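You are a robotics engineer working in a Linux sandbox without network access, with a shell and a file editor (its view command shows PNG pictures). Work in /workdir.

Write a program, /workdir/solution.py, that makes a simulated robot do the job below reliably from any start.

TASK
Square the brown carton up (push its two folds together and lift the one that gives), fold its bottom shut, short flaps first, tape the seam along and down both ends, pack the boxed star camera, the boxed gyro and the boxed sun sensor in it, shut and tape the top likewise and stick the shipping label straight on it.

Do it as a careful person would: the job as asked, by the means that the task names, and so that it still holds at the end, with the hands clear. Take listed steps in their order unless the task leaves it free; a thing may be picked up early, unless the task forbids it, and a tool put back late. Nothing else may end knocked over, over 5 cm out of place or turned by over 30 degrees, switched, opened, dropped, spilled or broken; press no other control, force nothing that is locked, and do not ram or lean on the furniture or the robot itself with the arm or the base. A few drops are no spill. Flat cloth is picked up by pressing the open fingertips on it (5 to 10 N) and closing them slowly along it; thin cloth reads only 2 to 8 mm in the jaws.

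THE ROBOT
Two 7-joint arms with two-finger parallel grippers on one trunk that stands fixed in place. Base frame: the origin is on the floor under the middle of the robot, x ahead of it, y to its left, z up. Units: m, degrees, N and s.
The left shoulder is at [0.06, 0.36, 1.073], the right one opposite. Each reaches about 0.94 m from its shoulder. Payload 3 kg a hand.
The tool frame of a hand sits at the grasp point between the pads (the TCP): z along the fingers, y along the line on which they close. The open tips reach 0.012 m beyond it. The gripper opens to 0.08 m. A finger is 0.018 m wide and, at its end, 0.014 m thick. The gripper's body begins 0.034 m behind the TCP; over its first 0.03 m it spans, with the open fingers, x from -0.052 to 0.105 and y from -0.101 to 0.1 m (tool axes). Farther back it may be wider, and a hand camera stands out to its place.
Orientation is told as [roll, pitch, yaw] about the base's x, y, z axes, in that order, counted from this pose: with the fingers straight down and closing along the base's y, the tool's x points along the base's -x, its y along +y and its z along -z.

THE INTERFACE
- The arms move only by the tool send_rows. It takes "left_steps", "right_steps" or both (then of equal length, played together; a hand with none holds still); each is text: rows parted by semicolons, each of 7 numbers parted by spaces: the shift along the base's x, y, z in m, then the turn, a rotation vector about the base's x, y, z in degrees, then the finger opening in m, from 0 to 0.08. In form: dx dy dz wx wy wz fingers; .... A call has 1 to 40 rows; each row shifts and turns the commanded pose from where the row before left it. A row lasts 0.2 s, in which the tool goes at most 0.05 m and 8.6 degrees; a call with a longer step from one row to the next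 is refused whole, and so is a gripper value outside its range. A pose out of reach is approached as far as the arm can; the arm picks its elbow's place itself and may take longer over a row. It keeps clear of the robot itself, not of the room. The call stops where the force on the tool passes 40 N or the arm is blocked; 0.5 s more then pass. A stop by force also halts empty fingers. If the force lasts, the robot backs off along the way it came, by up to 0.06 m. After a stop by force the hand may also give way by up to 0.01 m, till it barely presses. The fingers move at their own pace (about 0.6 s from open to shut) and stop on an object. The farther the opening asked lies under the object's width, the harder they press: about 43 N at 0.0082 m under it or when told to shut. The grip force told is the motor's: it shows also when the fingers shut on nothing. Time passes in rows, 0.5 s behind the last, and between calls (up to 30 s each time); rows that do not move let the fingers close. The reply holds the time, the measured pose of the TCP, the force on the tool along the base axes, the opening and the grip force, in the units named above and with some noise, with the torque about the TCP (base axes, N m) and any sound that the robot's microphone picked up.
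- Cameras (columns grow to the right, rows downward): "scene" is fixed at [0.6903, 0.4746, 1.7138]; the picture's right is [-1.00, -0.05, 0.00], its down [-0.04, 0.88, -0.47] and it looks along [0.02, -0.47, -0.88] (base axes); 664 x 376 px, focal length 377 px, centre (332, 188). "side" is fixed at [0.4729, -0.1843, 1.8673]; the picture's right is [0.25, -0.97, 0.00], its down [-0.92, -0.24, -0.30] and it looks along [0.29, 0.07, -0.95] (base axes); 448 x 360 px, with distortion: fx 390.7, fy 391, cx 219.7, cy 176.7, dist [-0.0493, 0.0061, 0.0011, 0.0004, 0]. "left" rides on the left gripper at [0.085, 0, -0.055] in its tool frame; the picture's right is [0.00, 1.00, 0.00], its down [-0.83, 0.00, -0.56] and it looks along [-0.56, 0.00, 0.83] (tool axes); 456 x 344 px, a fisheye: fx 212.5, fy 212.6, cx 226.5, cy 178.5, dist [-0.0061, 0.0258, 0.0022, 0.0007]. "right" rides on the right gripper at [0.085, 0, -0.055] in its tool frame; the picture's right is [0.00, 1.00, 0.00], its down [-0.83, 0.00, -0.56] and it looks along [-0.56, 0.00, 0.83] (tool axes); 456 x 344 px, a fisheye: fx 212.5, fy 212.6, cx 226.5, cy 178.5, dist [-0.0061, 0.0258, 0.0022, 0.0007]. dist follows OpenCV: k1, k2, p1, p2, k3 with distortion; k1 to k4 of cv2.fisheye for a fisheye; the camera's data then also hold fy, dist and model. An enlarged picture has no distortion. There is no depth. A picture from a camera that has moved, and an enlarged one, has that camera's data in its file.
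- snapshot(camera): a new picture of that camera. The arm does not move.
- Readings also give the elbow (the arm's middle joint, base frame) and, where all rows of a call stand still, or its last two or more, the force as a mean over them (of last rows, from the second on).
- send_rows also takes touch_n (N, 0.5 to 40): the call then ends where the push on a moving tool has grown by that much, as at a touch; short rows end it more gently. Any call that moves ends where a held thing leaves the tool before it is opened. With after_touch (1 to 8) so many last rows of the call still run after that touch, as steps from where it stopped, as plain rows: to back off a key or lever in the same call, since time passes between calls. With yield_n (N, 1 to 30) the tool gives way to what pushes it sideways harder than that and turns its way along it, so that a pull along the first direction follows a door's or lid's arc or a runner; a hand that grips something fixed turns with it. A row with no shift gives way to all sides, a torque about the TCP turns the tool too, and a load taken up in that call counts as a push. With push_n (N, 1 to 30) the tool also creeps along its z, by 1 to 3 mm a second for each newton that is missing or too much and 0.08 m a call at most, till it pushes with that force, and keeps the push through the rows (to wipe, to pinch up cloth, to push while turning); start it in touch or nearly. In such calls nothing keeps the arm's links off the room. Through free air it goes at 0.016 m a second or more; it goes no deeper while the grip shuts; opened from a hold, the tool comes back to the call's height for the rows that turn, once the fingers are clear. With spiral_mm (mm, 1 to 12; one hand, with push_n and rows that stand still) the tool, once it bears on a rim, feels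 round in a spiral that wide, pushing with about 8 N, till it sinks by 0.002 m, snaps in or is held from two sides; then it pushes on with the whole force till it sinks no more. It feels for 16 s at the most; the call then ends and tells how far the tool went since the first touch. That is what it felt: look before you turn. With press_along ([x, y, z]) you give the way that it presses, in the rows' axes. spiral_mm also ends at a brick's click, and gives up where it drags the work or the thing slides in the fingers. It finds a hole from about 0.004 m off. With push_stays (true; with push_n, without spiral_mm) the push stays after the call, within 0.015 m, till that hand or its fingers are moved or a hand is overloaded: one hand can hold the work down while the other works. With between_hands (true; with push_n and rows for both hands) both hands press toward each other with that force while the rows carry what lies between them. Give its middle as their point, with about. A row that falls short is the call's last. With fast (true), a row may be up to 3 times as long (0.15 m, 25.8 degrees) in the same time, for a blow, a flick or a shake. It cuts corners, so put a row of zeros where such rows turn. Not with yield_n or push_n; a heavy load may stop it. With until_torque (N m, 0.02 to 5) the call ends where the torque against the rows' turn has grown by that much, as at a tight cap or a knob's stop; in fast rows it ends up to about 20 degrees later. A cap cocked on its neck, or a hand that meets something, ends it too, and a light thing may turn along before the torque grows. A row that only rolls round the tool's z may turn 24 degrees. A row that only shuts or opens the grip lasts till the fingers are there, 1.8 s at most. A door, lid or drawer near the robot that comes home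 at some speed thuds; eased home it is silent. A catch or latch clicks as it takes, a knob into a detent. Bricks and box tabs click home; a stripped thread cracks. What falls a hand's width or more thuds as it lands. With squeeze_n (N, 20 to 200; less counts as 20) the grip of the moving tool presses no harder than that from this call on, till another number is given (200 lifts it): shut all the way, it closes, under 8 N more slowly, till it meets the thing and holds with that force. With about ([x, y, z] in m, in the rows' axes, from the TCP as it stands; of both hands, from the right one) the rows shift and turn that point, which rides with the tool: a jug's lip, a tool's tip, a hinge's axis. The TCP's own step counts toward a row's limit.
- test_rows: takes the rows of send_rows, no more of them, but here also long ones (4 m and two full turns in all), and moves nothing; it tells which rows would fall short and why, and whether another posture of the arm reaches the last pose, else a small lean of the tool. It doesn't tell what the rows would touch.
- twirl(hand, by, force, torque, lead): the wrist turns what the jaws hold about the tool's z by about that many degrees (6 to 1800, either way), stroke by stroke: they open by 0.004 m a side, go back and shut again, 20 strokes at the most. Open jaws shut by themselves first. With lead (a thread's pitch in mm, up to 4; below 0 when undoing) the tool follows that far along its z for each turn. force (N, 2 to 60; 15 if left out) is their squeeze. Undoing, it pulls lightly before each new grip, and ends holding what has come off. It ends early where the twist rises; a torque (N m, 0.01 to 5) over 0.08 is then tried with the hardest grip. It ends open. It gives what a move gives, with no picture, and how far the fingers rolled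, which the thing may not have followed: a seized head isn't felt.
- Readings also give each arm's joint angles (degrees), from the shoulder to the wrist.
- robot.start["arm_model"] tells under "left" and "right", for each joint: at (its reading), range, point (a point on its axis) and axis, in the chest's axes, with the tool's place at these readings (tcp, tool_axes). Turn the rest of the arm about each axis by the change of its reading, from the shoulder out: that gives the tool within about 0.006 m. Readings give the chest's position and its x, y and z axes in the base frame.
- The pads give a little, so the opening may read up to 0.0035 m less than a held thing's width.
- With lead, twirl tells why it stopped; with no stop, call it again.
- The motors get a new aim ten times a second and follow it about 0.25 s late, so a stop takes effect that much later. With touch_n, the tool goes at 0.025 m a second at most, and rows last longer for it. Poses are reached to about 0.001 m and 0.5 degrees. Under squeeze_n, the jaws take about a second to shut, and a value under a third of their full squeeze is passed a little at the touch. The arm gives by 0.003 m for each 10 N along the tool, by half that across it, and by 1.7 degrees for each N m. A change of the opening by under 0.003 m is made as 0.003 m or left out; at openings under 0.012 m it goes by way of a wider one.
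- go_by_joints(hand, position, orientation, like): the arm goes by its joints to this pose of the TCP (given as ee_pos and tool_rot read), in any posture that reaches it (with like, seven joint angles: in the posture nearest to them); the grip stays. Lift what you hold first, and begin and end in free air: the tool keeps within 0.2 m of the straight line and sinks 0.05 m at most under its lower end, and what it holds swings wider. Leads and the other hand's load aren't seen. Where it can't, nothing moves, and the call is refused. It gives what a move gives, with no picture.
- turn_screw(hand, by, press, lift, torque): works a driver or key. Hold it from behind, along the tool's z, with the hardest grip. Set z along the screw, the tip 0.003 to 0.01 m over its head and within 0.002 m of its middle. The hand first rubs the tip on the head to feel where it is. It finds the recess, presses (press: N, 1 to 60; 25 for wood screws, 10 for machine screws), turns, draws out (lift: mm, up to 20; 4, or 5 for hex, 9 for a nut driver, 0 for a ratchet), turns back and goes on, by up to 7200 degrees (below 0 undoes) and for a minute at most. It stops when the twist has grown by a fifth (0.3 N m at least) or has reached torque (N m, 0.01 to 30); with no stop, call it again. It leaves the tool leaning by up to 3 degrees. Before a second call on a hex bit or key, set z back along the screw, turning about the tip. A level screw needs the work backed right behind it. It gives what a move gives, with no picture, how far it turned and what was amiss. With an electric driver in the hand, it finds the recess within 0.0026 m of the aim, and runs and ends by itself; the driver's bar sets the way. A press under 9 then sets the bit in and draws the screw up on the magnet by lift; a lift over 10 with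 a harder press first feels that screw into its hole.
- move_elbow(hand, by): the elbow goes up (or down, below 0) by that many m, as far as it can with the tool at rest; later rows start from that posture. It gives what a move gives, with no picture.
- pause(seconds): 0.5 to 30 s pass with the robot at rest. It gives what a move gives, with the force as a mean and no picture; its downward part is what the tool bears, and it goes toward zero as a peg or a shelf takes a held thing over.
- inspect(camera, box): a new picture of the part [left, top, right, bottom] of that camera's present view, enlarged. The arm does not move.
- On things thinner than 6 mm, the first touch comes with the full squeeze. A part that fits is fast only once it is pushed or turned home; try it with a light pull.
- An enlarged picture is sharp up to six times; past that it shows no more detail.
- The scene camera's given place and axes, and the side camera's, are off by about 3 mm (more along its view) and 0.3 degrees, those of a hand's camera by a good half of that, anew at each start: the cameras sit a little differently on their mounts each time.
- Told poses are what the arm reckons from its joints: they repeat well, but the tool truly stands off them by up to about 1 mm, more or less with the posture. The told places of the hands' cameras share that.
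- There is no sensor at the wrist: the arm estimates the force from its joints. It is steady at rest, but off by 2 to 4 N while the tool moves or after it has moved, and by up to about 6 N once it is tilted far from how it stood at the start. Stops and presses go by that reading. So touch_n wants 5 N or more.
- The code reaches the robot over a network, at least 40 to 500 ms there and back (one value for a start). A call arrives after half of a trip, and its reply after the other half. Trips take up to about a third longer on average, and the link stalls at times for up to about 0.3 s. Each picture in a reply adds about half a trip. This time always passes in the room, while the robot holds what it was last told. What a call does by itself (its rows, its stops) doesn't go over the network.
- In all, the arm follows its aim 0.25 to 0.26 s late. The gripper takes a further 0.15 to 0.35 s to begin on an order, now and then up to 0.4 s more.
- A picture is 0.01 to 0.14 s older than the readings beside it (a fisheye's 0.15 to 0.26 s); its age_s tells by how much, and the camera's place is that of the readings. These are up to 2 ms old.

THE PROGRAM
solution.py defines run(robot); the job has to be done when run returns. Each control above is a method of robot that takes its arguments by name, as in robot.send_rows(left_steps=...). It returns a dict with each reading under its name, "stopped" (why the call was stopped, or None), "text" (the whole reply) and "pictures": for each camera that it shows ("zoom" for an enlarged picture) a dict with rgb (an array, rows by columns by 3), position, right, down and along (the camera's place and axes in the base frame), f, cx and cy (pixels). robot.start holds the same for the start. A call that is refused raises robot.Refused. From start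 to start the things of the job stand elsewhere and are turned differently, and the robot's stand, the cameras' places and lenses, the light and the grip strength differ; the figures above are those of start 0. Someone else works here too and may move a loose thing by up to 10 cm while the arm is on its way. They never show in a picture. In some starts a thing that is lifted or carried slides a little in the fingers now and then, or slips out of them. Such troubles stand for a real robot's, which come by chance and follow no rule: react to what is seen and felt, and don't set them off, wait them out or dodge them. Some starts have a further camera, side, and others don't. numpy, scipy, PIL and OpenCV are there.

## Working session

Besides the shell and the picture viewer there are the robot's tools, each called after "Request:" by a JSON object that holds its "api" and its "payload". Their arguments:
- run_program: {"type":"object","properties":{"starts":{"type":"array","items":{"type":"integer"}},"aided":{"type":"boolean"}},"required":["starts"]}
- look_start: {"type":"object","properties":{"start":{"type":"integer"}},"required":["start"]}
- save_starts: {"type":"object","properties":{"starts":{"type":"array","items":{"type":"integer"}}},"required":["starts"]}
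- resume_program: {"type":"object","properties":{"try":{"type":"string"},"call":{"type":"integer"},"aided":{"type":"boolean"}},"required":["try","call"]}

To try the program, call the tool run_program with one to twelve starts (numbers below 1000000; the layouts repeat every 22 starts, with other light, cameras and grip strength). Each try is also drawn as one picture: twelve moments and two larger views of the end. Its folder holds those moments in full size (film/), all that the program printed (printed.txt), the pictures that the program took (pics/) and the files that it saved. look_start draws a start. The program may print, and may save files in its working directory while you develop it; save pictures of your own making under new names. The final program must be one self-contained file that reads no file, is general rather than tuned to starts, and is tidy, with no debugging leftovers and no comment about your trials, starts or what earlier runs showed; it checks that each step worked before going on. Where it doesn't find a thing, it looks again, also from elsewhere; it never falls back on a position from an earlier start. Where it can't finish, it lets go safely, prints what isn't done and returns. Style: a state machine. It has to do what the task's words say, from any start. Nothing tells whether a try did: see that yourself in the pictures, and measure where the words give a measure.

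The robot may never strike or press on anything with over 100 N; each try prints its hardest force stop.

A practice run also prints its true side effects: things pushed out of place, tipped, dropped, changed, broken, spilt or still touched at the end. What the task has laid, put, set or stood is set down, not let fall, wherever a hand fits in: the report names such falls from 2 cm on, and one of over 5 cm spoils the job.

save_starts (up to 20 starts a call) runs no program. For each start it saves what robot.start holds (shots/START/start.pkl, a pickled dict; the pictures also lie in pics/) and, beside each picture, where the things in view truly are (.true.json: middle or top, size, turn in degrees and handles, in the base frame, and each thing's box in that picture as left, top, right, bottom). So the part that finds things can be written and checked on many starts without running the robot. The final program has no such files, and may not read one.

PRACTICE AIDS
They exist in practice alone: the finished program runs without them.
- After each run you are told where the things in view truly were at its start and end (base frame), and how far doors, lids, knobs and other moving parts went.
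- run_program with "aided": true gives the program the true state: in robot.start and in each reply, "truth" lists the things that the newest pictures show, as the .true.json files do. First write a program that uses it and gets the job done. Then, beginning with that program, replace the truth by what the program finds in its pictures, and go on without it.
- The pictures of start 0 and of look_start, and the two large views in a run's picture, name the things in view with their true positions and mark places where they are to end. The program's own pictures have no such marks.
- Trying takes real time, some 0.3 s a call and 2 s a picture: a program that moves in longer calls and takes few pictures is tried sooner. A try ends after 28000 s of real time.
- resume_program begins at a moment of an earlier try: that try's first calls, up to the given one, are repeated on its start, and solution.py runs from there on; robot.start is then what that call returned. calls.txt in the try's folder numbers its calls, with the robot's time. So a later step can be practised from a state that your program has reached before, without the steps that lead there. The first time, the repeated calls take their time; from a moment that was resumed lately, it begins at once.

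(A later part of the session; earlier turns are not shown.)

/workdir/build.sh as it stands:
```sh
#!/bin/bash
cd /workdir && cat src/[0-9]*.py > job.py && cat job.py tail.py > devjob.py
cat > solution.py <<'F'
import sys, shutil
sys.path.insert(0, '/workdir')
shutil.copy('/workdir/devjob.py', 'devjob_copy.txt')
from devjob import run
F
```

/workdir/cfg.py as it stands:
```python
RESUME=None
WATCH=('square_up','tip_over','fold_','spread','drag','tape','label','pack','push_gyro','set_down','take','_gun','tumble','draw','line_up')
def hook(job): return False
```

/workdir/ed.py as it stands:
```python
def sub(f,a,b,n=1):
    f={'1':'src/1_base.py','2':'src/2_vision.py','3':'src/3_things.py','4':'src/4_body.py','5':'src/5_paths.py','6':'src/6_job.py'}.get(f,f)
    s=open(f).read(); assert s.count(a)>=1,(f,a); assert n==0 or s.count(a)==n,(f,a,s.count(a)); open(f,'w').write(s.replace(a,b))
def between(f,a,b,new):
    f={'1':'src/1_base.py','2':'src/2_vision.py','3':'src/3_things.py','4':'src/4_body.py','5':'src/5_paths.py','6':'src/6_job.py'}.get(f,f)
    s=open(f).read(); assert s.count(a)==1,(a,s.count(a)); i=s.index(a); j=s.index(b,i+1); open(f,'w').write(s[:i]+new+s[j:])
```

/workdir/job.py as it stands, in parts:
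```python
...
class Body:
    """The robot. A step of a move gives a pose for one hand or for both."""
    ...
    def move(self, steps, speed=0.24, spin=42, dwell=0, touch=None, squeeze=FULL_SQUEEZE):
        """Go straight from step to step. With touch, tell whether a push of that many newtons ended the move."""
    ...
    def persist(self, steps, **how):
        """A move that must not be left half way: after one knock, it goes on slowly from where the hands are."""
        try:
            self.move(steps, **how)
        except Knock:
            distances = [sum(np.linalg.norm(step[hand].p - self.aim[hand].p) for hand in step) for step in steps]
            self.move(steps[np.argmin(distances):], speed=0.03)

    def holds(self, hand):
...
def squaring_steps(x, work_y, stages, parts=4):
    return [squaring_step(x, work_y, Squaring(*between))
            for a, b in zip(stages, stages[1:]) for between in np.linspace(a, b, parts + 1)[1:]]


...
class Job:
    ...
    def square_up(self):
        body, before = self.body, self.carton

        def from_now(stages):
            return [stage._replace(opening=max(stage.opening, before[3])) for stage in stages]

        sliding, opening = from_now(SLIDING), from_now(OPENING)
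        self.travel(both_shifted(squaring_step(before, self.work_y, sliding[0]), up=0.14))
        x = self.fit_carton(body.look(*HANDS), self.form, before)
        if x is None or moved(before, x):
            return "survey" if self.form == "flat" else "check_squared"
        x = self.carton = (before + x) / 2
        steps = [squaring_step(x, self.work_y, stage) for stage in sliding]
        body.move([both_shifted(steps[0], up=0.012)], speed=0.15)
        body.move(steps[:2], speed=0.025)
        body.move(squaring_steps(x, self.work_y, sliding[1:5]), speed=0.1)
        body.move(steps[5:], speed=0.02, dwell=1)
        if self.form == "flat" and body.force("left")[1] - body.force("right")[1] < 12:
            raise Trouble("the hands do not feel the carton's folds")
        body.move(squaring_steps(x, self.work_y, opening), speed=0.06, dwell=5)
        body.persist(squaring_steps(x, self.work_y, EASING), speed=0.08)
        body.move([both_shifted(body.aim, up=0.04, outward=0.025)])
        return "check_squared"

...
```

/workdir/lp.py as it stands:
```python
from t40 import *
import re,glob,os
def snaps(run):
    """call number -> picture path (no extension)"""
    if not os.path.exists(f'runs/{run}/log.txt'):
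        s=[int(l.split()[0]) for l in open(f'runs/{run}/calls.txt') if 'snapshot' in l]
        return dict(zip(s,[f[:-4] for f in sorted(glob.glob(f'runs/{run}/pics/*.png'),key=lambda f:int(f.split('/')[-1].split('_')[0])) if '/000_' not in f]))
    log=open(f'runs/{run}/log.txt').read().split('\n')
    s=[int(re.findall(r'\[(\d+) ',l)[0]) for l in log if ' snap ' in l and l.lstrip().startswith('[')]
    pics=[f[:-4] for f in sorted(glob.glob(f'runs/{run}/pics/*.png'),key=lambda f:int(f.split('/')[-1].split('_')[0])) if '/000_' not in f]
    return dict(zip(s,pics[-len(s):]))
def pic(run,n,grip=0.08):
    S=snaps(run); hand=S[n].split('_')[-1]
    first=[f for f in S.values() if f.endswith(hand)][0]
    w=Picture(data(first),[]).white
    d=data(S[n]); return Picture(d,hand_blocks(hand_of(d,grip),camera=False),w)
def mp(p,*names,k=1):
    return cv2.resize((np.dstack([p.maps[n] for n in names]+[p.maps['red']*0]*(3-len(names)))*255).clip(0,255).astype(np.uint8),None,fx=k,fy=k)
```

```bash
cd /workdir && grep -n "STATE" runs/083_start674/log.txt | cut -c1-80; grep -n "shares" runs/083_start674/log.txt; cat t85.py; cat t82.py
```

```text
1:STATE survey call 0 t=0 wall=0
12:STATE make_room call 3 t=2 wall=8
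34:STATE make_room call 16 t=26 wall=41
56:STATE make_room call 29 t=49 wall=76
81:STATE make_room call 43 t=68 wall=103
82:STATE square_up call 43 t=68 wall=103
103:STATE check_squared call 54 t=96 wall=141
108:STATE tip_over call 57 t=99 wall=147
122:STATE check_tipped call 64 t=114 wall=170
127:STATE fold_short_flaps call 67 t=117 wall=176
141:STATE turn_for_taping call 75 t=136 wall=206
158:STATE fold_long_flaps call 85 t=157 wall=234
172:STATE tape call 93 t=175 wall=262
231:STATE recover call 121 t=233 wall=378
262:STATE set_right call 141 t=267 wall=440
263:STATE tape call 141 t=267 wall=440
316:STATE recover call 166 t=317 wall=530
348:STATE set_right call 184 t=351 wall=592
349:STATE tape call 184 t=351 wall=592
350:STATE line_up call 184 t=351 wall=592
364:STATE tape call 192 t=373 wall=621
423:STATE recover call 220 t=432 wall=735
452:STATE set_right call 238 t=464 wall=780
453:STATE tape call 238 t=464 wall=780
535:STATE put_gun_back call 276 t=543 wall=926
547:STATE check_tape call 282 t=554 wall=946
560:STATE tip_over call 292 t=574 wall=975
574:STATE check_tipped call 299 t=590 wall=1000
579:STATE tip_over call 302 t=593 wall=1007
593:STATE check_tipped call 309 t=610 wall=1035
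598:STATE spread_flaps call 312 t=612 wall=1041
612:STATE turn_for_packing call 320 t=629 wall=1064
629:STATE pack call 330 t=648 wall=1091
656:STATE push_gyro_to_wall call 345 t=675 wall=1130
673:STATE pack call 355 t=695 wall=1155
704:STATE pack call 373 t=728 wall=1208
735:STATE fold_short_flaps call 391 t=758 wall=1254
749:STATE turn_for_taping call 399 t=778 wall=1282
766:STATE fold_long_flaps call 409 t=799 wall=1313
780:STATE tape call 417 t=818 wall=1341
865:STATE put_gun_back call 457 t=900 wall=1520
877:STATE check_tape call 463 t=912 wall=1544
890:STATE take_label call 473 t=929 wall=1568
906:STATE lay_label call 483 t=952 wall=1601
927:STATE check_laid call 494 t=976 wall=1669
933:STATE press_label call 497 t=979 wall=1674
954:STATE check_label call 508 t=1002 wall=1699
959:STATE finish call 511 t=1006 wall=1705
559:    shares [1. 1. 1.]
889:    shares [1. 1. 1.]
from lp import *
import sys
from PIL import Image
run=sys.argv[1]; S=snaps(run)
ims=[cv2.imread(S[int(n)]+'.png') for n in sys.argv[2:]]
for im,n in zip(ims,sys.argv[2:]): cv2.putText(im,n,(5,20),0,0.7,(0,255,255),2)
while len(ims)%3: ims.append(ims[0]*0)
cv2.imwrite('v/a.png',np.vstack([np.hstack(ims[i:i+3]) for i in range(0,len(ims),3)]))
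from lp import *
# montage of the tape checks: end views of bottom and top, and the last view
runs=sys.argv[1:]
rows=[]
for run in runs:
    S=snaps(run); ims=[]
    log=open(f'runs/{run}/log.txt').read()
    calls=[int(c) for c in re.findall(r'STATE check_tape call (\d+)',log)]
    import devjob
    for c in calls[:1]+calls[-1:]:
        j=pickle.load(open(f'runs/{run}/state_{c}.pkl','rb'))[1]; top=j.rim(SHUT)[0]
        for k in [k for k in S if k>c][:2]:
            p=Picture(data(S[k]),[],vec(128,128,128)); u,v=p.project(top-UP*0.02).astype(int)
            im=cv2.copyMakeBorder(np.array(Image.open(S[k]+'.png').convert('RGB')),200,200,200,200,0)[v+200-90:v+200+90,u+200-110:u+200+110]
            ims.append(im)
    k=max(S); p=Picture(data(S[k]),[],vec(128,128,128)); u,v=p.project(top).astype(int)
    ims.append(cv2.resize(np.array(Image.open(S[k]+'.png').convert('RGB'))[v-54:v+54,u-66:u+66],(220,180),interpolation=cv2.INTER_CUBIC))
    row=np.hstack(ims).copy(); cv2.putText(row,run[4:],(3,16),0,0.55,(255,0,0),2); rows.append(row)
Image.fromarray(np.vstack(rows[:6])).save('v/a.png')
if rows[6:]: Image.fromarray(np.vstack(rows[6:])).save('v/b.png')
```

```bash
cd /workdir && sed -n 172,201p runs/083_start674/log.txt | cut -c1-200; for r in 083_start674 083_start883 083_start884 077_start235 077_start240 083_start662; do echo $r; grep -n "slip tape" runs/$r/log.txt | cut -c1-80; grep -A1 -E "tape:20(08|09)|tape:19(9[0-9]) .*XX" runs/$r/log.txt | grep -oE "F\[[^]]*\] g0.02[0-9]*/[0-9]*|g0.03[0-9]*/[0-9]*" | tr '\n' ' '; echo; done
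```

```text
STATE tape call 93 t=175 wall=262
 [94 179s] travel:1483 send | R [ 0.7811 -0.3877 0.9279] F[ 0 -1 0] g0.0502/0 q[-11 40 12 82 -9 59 11]
 [95 179s] reach_for_gun:1616 snap right
    find tape gun: [ 0.8003 -0.3751 -7.875   0.    ] fits [(0.96, 0.82)] truth: 
 [96 182s] travel:1483 send | L [0.5697 0.0035 1.0503] F[1 0 0] g0.0802/0 q[-20 7 56 126 -34 24 42]
 [97 183s] tape:1994 send | L [0.5687 0.0049 0.9738] F[ 0 0 -1] g0.0802/0 q[-10 17 43 126 -56 20 60]
 truth: roller [-0.3028 -0.4299 0.0071]
 [98 187s] tape:1995 send | L [0.568 0.0041 0.9334] F[-1 -1 10] g0.0505/0 q[ -4 21 37 125 -68 18 70]
 truth: roller [-0.3028 -0.4296 0.0073]
 [99 187s] take_gun:1621 snap right
    find tape gun: [ 0.8005 -0.3751 -7.9688  0.    ] fits [(0.96, 0.83)] truth: 
 [100 189s] take:1572 send | R [ 0.7618 -0.3862 0.8141] F[0 0 0] g0.0502/0 q[-12 47 12 89 -12 46 12]
 truth: 
 [101 191s] take:1573 send | R [ 0.7612 -0.386 0.7689] F[1 0 1] g0.0502/0 q[-11 52 11 87 -12 42 13]
 truth: 
 [102 193s] take:1575 send | R [ 0.7614 -0.3861 0.7694] F[ 2 -1 0] g0.022/21 q[-11 52 11 87 -12 42 13]
 truth: 
 [103 193s] take:1576 snap right
 [104 196s] raise_gun:1957 send | R [ 0.7722 -0.4145 0.8533] F[ 0 -1 -4] g0.022/20 q[-28 66 27 55 12 85 1]
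 truth: 
 [105 201s] travel:1483 send | R [ 0.801 -0.2438 1.0802] F[-2 -1 -3] g0.022/21 q[-39 44 46 91 74 59 67]
 [106 201s] gun_slip:1638 snap right
    slip tape gun [0. 0. 0.] truth: 
 [107 204s] tape:2001 send | L [0.5682 0.0043 0.9334] F[-1 1 12] g0.0509/0 q[ -4 21 36 125 -68 18 70] | R [ 0.8409 -0.0898 1.0394] F[ 0 0 -3] g0.022/21 q[-20 56 46 76 75 47 66]
 truth: roller [-0.0008 -0.1377 -0.0506]
 [108 205s] tape:2002 send | L [0.5682 0.0043 0.9334] F[-1 -1 11] g0.0509/0 q[ -4 21 36 125 -68 18 70] | R [ 0.825 -0.0854 1.0396] F[ 3 -1 -3] g0.022/21 q[-22 54 47 81 78 45 62]
 TEXT heard: rip
 truth: roller [-0.0013 -0.1233 -0.0512]
 [109 206s] tape:2004 send | L [0.5682 0.0043 0.9334] F[-1 -1 11] g0.0509/0 q[ -4 21 36 125 -68 18 70] | R [ 0.8233 -0.0844 1.056 ] F[ 2 -1 -3] g0.0224/21 q[-22 52 48 82 78 45 63]
 truth: roller [-0.0011 -0.121 -0.0347]
083_start674
72:    slip tape gun [0. 0. 0.] truth: 
194:    slip tape gun [0. 0. 0.] truth: 
242:    slip tape gun [ 0.    -0.006 14.   ] truth: 
285:    slip tape gun [0. 0. 0.] truth: 
326:    slip tape gun None truth: 
388:    slip tape gun [0. 0. 0.] truth: 
431:    slip tape gun None truth: 
475:    slip tape gun [0. 0. 0.] truth: 
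538:    slip tape gun [ 0.     -0.0044 10.5   ] truth: 
804:    slip tape gun [0. 0. 0.] truth: 
868:    slip tape gun [ 0.     -0.0055  5.    ] truth: 
F[ 0 -1 8] g0.0236/21 F[ 0 -1 9] g0.0243/21 F[ 3 -1 -2] g0.0243/21 g0.0372/21 F[-1 0 8] g0.0236/21 F[ 0 -1 7] g0.0243/21 F[0 0 8] g0.0232/21 F[ 0 -1 9] g0.0236/20 F[ 0 -1 7] g0.0236/21 F[ 1 -1 9] g0.0239/21 
083_start883
50:    slip tape gun [0. 0. 0.] truth: 
175:    slip tape gun None truth: 
187:    slip tape gun [ 0.     -0.0036  9.625 ] truth: 
233:    slip tape gun [0. 0. 0.] truth: 
290:    slip tape gun [ 0.     -0.0027  6.875 ] truth: 
553:    slip tape gun [0. 0. 0.] truth: 
610:    slip tape gun [0. 0. 0.] truth: 
F[ 6 -4 2] g0.022/21 F[ 7 -3 3] g0.022/21 F[ 6 -2 3] g0.022/21 F[ 5 -4 0] g0.022/22 
083_start884
50:    slip tape gun [0. 0. 0.] truth: 
175:    slip tape gun [0. 0. 0.] truth: 
234:    slip tape gun [ 0.     -0.0036  5.25  ] truth: 
499:    slip tape gun [0. 0. 0.] truth: 
560:    slip tape gun [ 0.     -0.0023  8.    ] truth: 
F[0 1 4] g0.022/20 F[-1 0 4] g0.0222/20 F[-3 1 4] g0.0222/20 F[-2 1 5] g0.0224/20 
077_start235
172:    slip tape gun [0. 0. 0.] truth: 
231:    slip tape gun [0.    0.    3.625] truth: 
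496:    slip tape gun [0. 0. 0.] truth: 
554:    slip tape gun [ 0.     -0.0015  7.    ] truth: 

077_start240
55:    slip tape gun [0. 0. 0.] truth: 
181:    slip tape gun [0. 0. 0.] truth: 
240:    slip tape gun [ 0.     -0.0003  4.5   ] truth: 
541:    slip tape gun [0.    0.004 2.   ] truth: 
553:    slip tape gun [0. 0. 0.] truth: 
596:    slip tape gun [0. 0. 0.] truth: 
662:    slip tape gun [ 0.    -0.007 10.   ] truth: 

083_start662
50:    slip tape gun [0. 0. 0.] truth: 
175:    slip tape gun [0. 0. 0.] truth: 
232:    slip tape gun [0. 0. 0.] truth: 
576:    slip tape gun [0. 0. 0.] truth: 
635:    slip tape gun [ 0.     -0.0023  6.    ] truth: 
F[ 0 -3 6] g0.0222/23 F[-1 -3 6] g0.0226/23 F[-3 -4 7] g0.0226/23 F[ 1 -5 7] g0.0229/23 
```

```bash
cd /workdir && ls runs/083_start674/ | grep -v state_ ; ls runs/083_start674/film; sed -n 453,535p runs/083_start674/log.txt | cut -c1-20,100-200 | grep -v "^ truth: $" | head -70
```

```text
calls.txt
devjob_copy.txt
film
film.png
log.txt
pics
printed.txt
solution.py
00_0s.png
01_38s.png
02_72s.png
03_117s.png
04_170s.png
05_246s.png
06_340s.png
07_477s.png
08_658s.png
09_774s.png
10_905s.png
11_1016s.png
STATE tape call 238 
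 [239 468s] travel:15 14]
 [240 468s] reach_fo
    find tape gun: [
 [241 471s] travel:13 39]
 [242 472s] tape:199 52]
 truth: roller [-0.2
 [243 476s] tape:199]
 truth: roller [-0.2
 [244 476s] take_gun
    find tape gun: [
 [245 478s] take:157]
 [246 481s] take:157]
 [247 483s] take:15718]
 [248 483s] take:157
 [249 486s] raise_gu87 5]
 [250 491s] travel:1 71]
 [251 491s] gun_slip
    slip tape gun [0
 [252 494s] tape:200] | R [ 0.8412 -0.0917 1.0392] F[-1 0 -3] g0.022/22 q[-26 63 58 76 62 41 70]
 truth: roller [-0.0
 [253 495s] tape:200] | R [ 0.8255 -0.0869 1.0398] F[ 2 -2 -4] g0.0224/21 q[-28 61 59 81 64 39 66]
 TEXT heard: rip
 truth: roller [-0.0
 [254 496s] tape:200] | R [ 0.8237 -0.0861 1.0562] F[ 1 -1 -5] g0.0224/21 q[-29 60 60 82 64 39 67]
 truth: roller [-0.0
 [255 497s] tape:200] | R [ 0.8254 -0.087 1.0564] F[ 3 -1 -3] g0.0224/21 q[-28 60 60 81 64 39 68]
 truth: roller [-0.0
 [256 498s] tape:2001] | R [ 0.8218 -0.0856 1.0567] F[ 3 -1 -3] g0.0228/22 q[-30 60 61 82 63 38 68]
 TEXT heard: rip
 truth: roller [-0.0
 [257 500s] tape:200] | R [ 0.8202 -0.0849 1.0737] F[ 1 -3 -3] g0.0228/20 q[-30 58 62 83 63 38 69]
 truth: roller [-0.0
 [258 501s] tape:2001] | R [ 0.8216 -0.0852 1.0731] F[ 3 -2 -3] g0.0228/21 q[-30 59 62 83 63 38 69]
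 truth: roller [-0.0
 [259 502s] tape:200] | R [ 0.8171 -0.0842 1.073 ] F[ 3 -2 -2] g0.0232/21 q[-30 58 62 84 64 38 68]
 TEXT heard: rip
 truth: roller [-0.0
 [260 505s] tape:200] | R [ 0.8234 -0.0859 1.1041] F[ 0 0 -3] g0.022/21 q[-29 56 61 82 64 39 73]
 truth: roller [-0.0
 [261 507s] tape:200] | R [ 0.8072 -0.0805 1.0966] F[0 0 8] g0.0232/21 q[-32 55 63 86 66 38 70]
 TEXT heard: rip
 truth: roller [ 0.0
 [262 510s] tape:200] | R [ 0.6926 -0.0421 1.104 ] F[ 0 -1 9] g0.0236/20 q[-45 51 79 109 82 27 46]
 TEXT heard: rip, ri
 truth: roller [0.00
 [263 514s] tape:201
 truth: roller [0.00
 [264 516s] tape:2018] | R [ 0.692 -0.042 1.1035] F[-2 -1 7] g0.0236/21 q[-45 51 79 110 82 27 46]
 truth: roller [0.00
 [265 521s] tape:201 | R [0.3983 0.0548 1.0151] F[-2 -2 3] g0.0224/21 q[-51 24 92 149 143 51 -72]
 TEXT heard: rip, ri
 truth: roller [-0.0
 [266 525s] tape:201] | R [0.3512 0.0692 0.9568] F[-1 0 -2] g0.022/21 q[-28 23 72 153 149 62 -93]
 truth: roller [-0.0
 [267 527s] tape:201] | R [0.3629 0.0657 0.9572] F[-2 1 -3] g0.022/21 q[-29 23 71 152 147 62 -92]
 TEXT heard: rip / ssked; the commanded pose now lies on the row's line, as far along as the tool got
 truth: roller [-0.0
 [268 528s] tape:201] | R [0.3651 0.0642 0.9562] F[-7 2 -2] g0.022/22 q[-28 23 70 152 146 62 -92]
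 truth: roller [ 0.0
 [269 530s] tape:20288] | R [0.3656 0.0636 0.9143] F[-8 2 -1] g0.022/21 q[-21 32 59 149 142 64 -99]
 TEXT heard: rip
 truth: roller [-0. 
 [270 532s] tape:2028] | R [0.4351 0.0405 1.0162] F[-4 -1 -4] g0.0228/21 q[-50 27 86 145 136 48 -45]
 truth: roller [-0.0
 [271 534s] tape:20288] | R [0.4582 0.0334 1.0311] F[-3 0 -2] g0.0228/21 q[-52 32 88 142 132 43 -34]
 truth: roller [ 0.0
 [272 536s] tape:20288] | R [0.4695 0.0297 1.0358] F[-3 1 -3] g0.0228/21 q[-53 34 87 141 130 42 -30]
 truth: roller [ 0.0
 [273 537s] tape:2028] | R [0.4801 0.0261 1.0403] F[-6 2 -1] g0.0228/21 q[-53 36 88 139 128 39 -24]
```

```bash
cd /workdir && grep -h -B4 -A3 -E "force limit|passed 40|limit" runs/0[6-8]*_start*/log.txt | grep -A2 -E "square_up|persist" | grep -E "square_up|TEXT stop|truth" | cut -c1-330 | head -70
```

```text
 [37 61s] square_up:1713 send | L [0.6606 0.1403 0.7534] F[-1 20 1] g0.0398 q[ -5 47 24 106 -18 29 -63] | R [ 0.6609 -0.2474 0.7575] F[ -2 -19 2] g0.04 q[ 6 41 6 108 -25 36 -58]
 truth: lw=2.0 rb=-0.0 lb=0.0 rt=-0.0 lt=0.0 bb=0.0 bt=0.0 fb=0.0 ft=0.0
 [38 69s] square_up:1716 send | L [0.66 0.1428 0.8686] F[3 4 3] g0.0398 q[-34 44 51 114 -2 30 -81] | R [ 0.6601 -0.0934 0.9141] F[ 1 -3 2] g0.0398 q[ 18 33 11 95 -21 61 -51]
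 TEXT stopped in row 37 (right hand): the force on the tool passed its limit at 40 N (the readings are from after the stop); the commanded pose is now the measured one
 truth: lw=104.2 lb=0.0 lt=0.0 bb=0.0 bt=0.0 rb=-0.0 rt=-0.0 fb=0.1 ft=0.1
square_up: stopped in row 37 (right hand): the force on the tool passed its limit at 40 N (the readings are from after the stop); the commanded pose is now the measured one
 [52 98s] square_up:1735 send | L [0.6606 0.127 0.9214] F[-1 2 -1] g0.0398/0 q[-38 42 58 114 1 34 -81] | R [ 0.6602 -0.0547 0.9118] F[0 0 3] g0.04/0 q[ 10 34 20 96 -17 54 -52]
 truth: brown carton [0.661, 0.046, 0.829] y-90.0 t53 lw=133.9 lb=0.0 lt=0.0 rb=-0.0 rt=-0.0 bb=0.0 bt=0.0 fb=0.1 ft=0.2
 [53 100s] square_up:1736 send | L [0.661 0.1405 0.887 ] F[ 0 2 -1] g0.0398/0 q[-37 45 55 114 -1 32 -83] | R [ 0.6599 -0.0747 0.9095] F[1 0 2] g0.04/0 q[ 12 34 18 96 -21 58 -50]
 TEXT stopped in row 4 (left hand): the force on the tool passed its limit at 40 N (the readings are from after the stop); the commanded pose is now the measured one
 truth: brown carton [0.661, 0.042, 0.812] y-90.0 t40 lw=120.3 lb=0.0 lt=0.0 rb=-0.0 rt=-0.0 bb=0.0 bt=0.0 fb=0.1 ft=0.2
 [54 107s] square_up:1736 send | L [0.6604 0.1617 0.7715] F[ 1 -2 -1] g0.0398/0 q[-28 53 42 111 -7 24 -83] | R [ 0.6609 -0.1471 0.9081] F[0 2 1] g0.04/0 q[ 13 31 13 99 -28 62 -50]
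 truth: brown carton [0.662, 0.022, 0.742] y-90.0 t0 lw=78.8 lb=0.0 lt=0.0 rb=-0.0 rt=-0.0 bb=0.0 bt=0.0 fb=0.1 ft=0.2
 [65 140s] square_up:1817 send | L [0.6604 0.1272 0.9211] F[-1 4 -2] g0.0399/1 q[-37 41 57 114 3 34 -82] | R [ 0.66 -0.0549 0.9129] F[ 3 -2 5] g0.0399/0 q[ 6 35 25 96 -20 54 -50]
 truth: 
 [66 142s] square_up:1818 send | L [0.6626 0.1425 0.8866] F[2 2 0] g0.0399/0 q[-36 44 54 114 2 32 -85] | R [ 0.6603 -0.0765 0.9098] F[ 1 -1 2] g0.0399/1 q[ 8 35 22 95 -24 59 -48]
 TEXT stopped in row 5 (left hand): the force on the tool passed its limit at 40 N (the readings are from after the stop); the commanded pose is now the measured one
 truth: 
 [67 149s] square_up:1818 send | L [0.6598 0.1605 0.7708] F[0 1 0] g0.0399/0 q[-27 53 41 111 -5 23 -85] | R [ 0.6603 -0.147 0.9086] F[0 1 1] g0.0399/0 q[ 9 32 18 99 -31 63 -48]
 truth: 
 [72 152s] square_up:1822 send | L [0.66 0.1271 0.922 ] F[-3 0 -3] g0.0397/0 q[-35 39 54 114 8 34 -86] | R [ 0.6602 -0.0547 0.914 ] F[ 3 -1 5] g0.04/0 q[ 14 33 16 96 -13 53 -55]
 truth: 
 [73 154s] square_up:1823 send | L [0.662 0.1429 0.881 ] F[-2 0 -1] g0.0397/0 q[-34 43 51 114 6 31 -88] | R [ 0.6612 -0.0798 0.9105] F[-1 0 3] g0.04/0 q[ 16 33 13 95 -19 58 -52]
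 TEXT stopped in row 5 (left hand): the force on the tool passed its limit at 40 N (the readings are from after the stop); the commanded pose is now the measured one
 truth: 
 [74 161s] square_up:1823 send | L [0.6596 0.1612 0.7712] F[-1 -1 0] g0.0397/0 q[-25 51 40 111 1 24 -88] | R [ 0.6597 -0.1464 0.9071] F[-2 2 1] g0.04/0 q[ 17 31 8 99 -26 62 -51]
 truth: 
 [51 85s] square_up:1834 send | L [0.66 0.1346 0.8996] F[ 0 1 -2] g0.04/0 q[-38 44 56 114 -3 32 -80] | R [ 0.6606 -0.0706 0.9112] F[ 1 -4 0] g0.04/0 q[ 16 33 14 95 -18 57 -52]
 truth: 
 [52 86s] square_up:1834 send | L [0.6609 0.1326 0.9099] F[-2 3 0] g0.0398/0 q[-39 44 58 114 -2 33 -80] | R [ 0.6607 -0.0637 0.9133] F[ 2 -3 2] g0.04/0 q[ 15 33 15 96 -16 55 -53]
 TEXT stopped in row 3 (right hand): the force on the tool passed its limit at 40 N (the readings are from after the stop); the commanded pose is now the measured one
 truth: 
square_up: stopped in row 3 (right hand): the force on the tool passed its limit at 40 N (the readings are from after the stop); the commanded pose is now the measured one
 [54 104s] square_up:1834 send | L [0.6589 0.1281 0.9219] F[-2 3 -1] g0.0394/0 q[-35 39 55 114 8 34 -86] | R [ 0.6602 -0.0533 0.9134] F[ 1 -6 4] g0.0398/0 q[ 11 34 19 96 -16 54 -53]
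 truth: 
 [55 105s] square_up:1835 send | L [0.6613 0.1412 0.8855] F[-2 2 0] g0.0394/0 q[-34 43 52 114 6 32 -88] | R [ 0.6595 -0.0764 0.9102] F[ 0 -3 2] g0.0398/0 q[ 14 34 16 95 -20 58 -51]
 TEXT stopped in row 5 (left hand): the force on the tool passed its limit at 40 N (the readings are from after the stop); the commanded pose is now the measured one
 truth: 
 [56 112s] square_up:1835 send | L [0.66 0.1621 0.7712] F[-2 1 1] g0.0394/0 q[-25 52 40 111 0 24 -88] | R [ 0.6608 -0.1468 0.9082] F[ 1 -2 -1] g0.0398/0 q[ 14 31 12 99 -27 62 -50]
 truth: 
```

```bash
cd /workdir && grep -l -E "square_up.*\n?" /dev/null; for f in runs/0[5-8]*_start*/log.txt; do awk -v f=$f '/square_up:[0-9]+ send/{p=1;next} p&&/passed its limit/{print f, $0} !/TEXT/{p=0}' $f | cut -c1-90; done; grep -n "HALF_LENGTH\|^TABLE\|^CARD" src/1_base.py src/3_things.py | head -5; grep -n "def leaning" -A8 src/1_base.py
```

```text
runs/051_start4/log.txt  TEXT stopped in row 4 (left hand): the force on the tool passed i
runs/067_start29/log.txt  TEXT stopped in row 37 (right hand): the force on the tool passe
runs/073_start110/log.txt  TEXT stopped in row 4 (left hand): the force on the tool passed
runs/077_start239/log.txt  TEXT stopped in row 5 (left hand): the force on the tool passed
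runs/078_start451/log.txt  TEXT stopped in row 5 (left hand): the force on the tool passed
runs/083_start885/log.txt  TEXT stopped in row 3 (right hand): the force on the tool passe
runs/083_start891/log.txt  TEXT stopped in row 5 (left hand): the force on the tool passed
src/1_base.py:15:TABLE, TABLE_FRONT = 0.74, 0.52
src/3_things.py:8:HALF_LENGTH, HALF_WIDTH, CARD, FLAP = 0.11, 0.075, 0.0035, 0.075
src/3_things.py:122:    half = M[:, 1] * (HALF_LENGTH + CARD * sin(x[3]))
src/3_things.py:141:    return [block(*placed(x), (-HALF_TUBE, -side, 0), (0.058, side, 2 * (HALF_LENGTH + CARD)))]
src/3_things.py:155:    ring = np.array([i * (HALF_LENGTH + CARD) * seam + j * (HALF_WIDTH + CARD) * across
89:def leaning(toward, lean=0):
90-    """Fingers down with the camera's side toward a level direction, then tilted so that this side comes up."""
91-    return rot_z(heading(toward) + 180) @ rot_y(lean) @ FINGERS_DOWN
92-
93-
94-def shifted(pose, by, grip=None):
95-    return Pose(pose.p + by, pose.R, pose.grip if grip is None else grip)
96-
97-grep: warning: stray \ before n
```

```bash
cd /workdir && cp -r src src_bak12 && python3 - <<'E'
from ed import *
sub('4','''        """A move that must not be left half way: after one knock, it goes on slowly from where the hands are."""
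        try:
            self.move(steps, **how)
        except Knock:
            distances = [sum(np.linalg.norm(step[hand].p - self.aim[hand].p) for hand in step) for step in steps]
            self.move(steps[np.argmin(distances):], speed=0.03)
''','''        """A move that must not be left half way: after a knock or two, it goes on slowly from where the hands are."""
        for _ in range(2):
            try:
                return self.move(steps, **how)
            except Knock:
                distances = [sum(np.linalg.norm(step[hand].p - self.aim[hand].p) for hand in step) for step in steps]
                steps, how["speed"] = steps[np.argmin(distances):], 0.03
        return self.move(steps, **how)
''')
sub('6','body.move(squaring_steps(x, self.work_y, opening), speed=0.06, dwell=5)','body.persist(squaring_steps(x, self.work_y, opening), speed=0.06, dwell=5)')
E
cp cfg.py cfg_full.py
cat >> cfg.py <<'E'
def hook(job): return job.state == 'tip_over' or job.state == 'recover' and job.interrupted == 'check_squared'
_persist = Body.persist
def persist(self, steps, **how):
    if len(steps) > 20:
        self.move(steps[:14], speed=0.06); steps = steps[14:]
    for step in steps:
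        try: self.move([step], speed=how['speed'])
        except Knock: pass
Body.persist = persist
E
./build.sh
```

```text
(no output)
```

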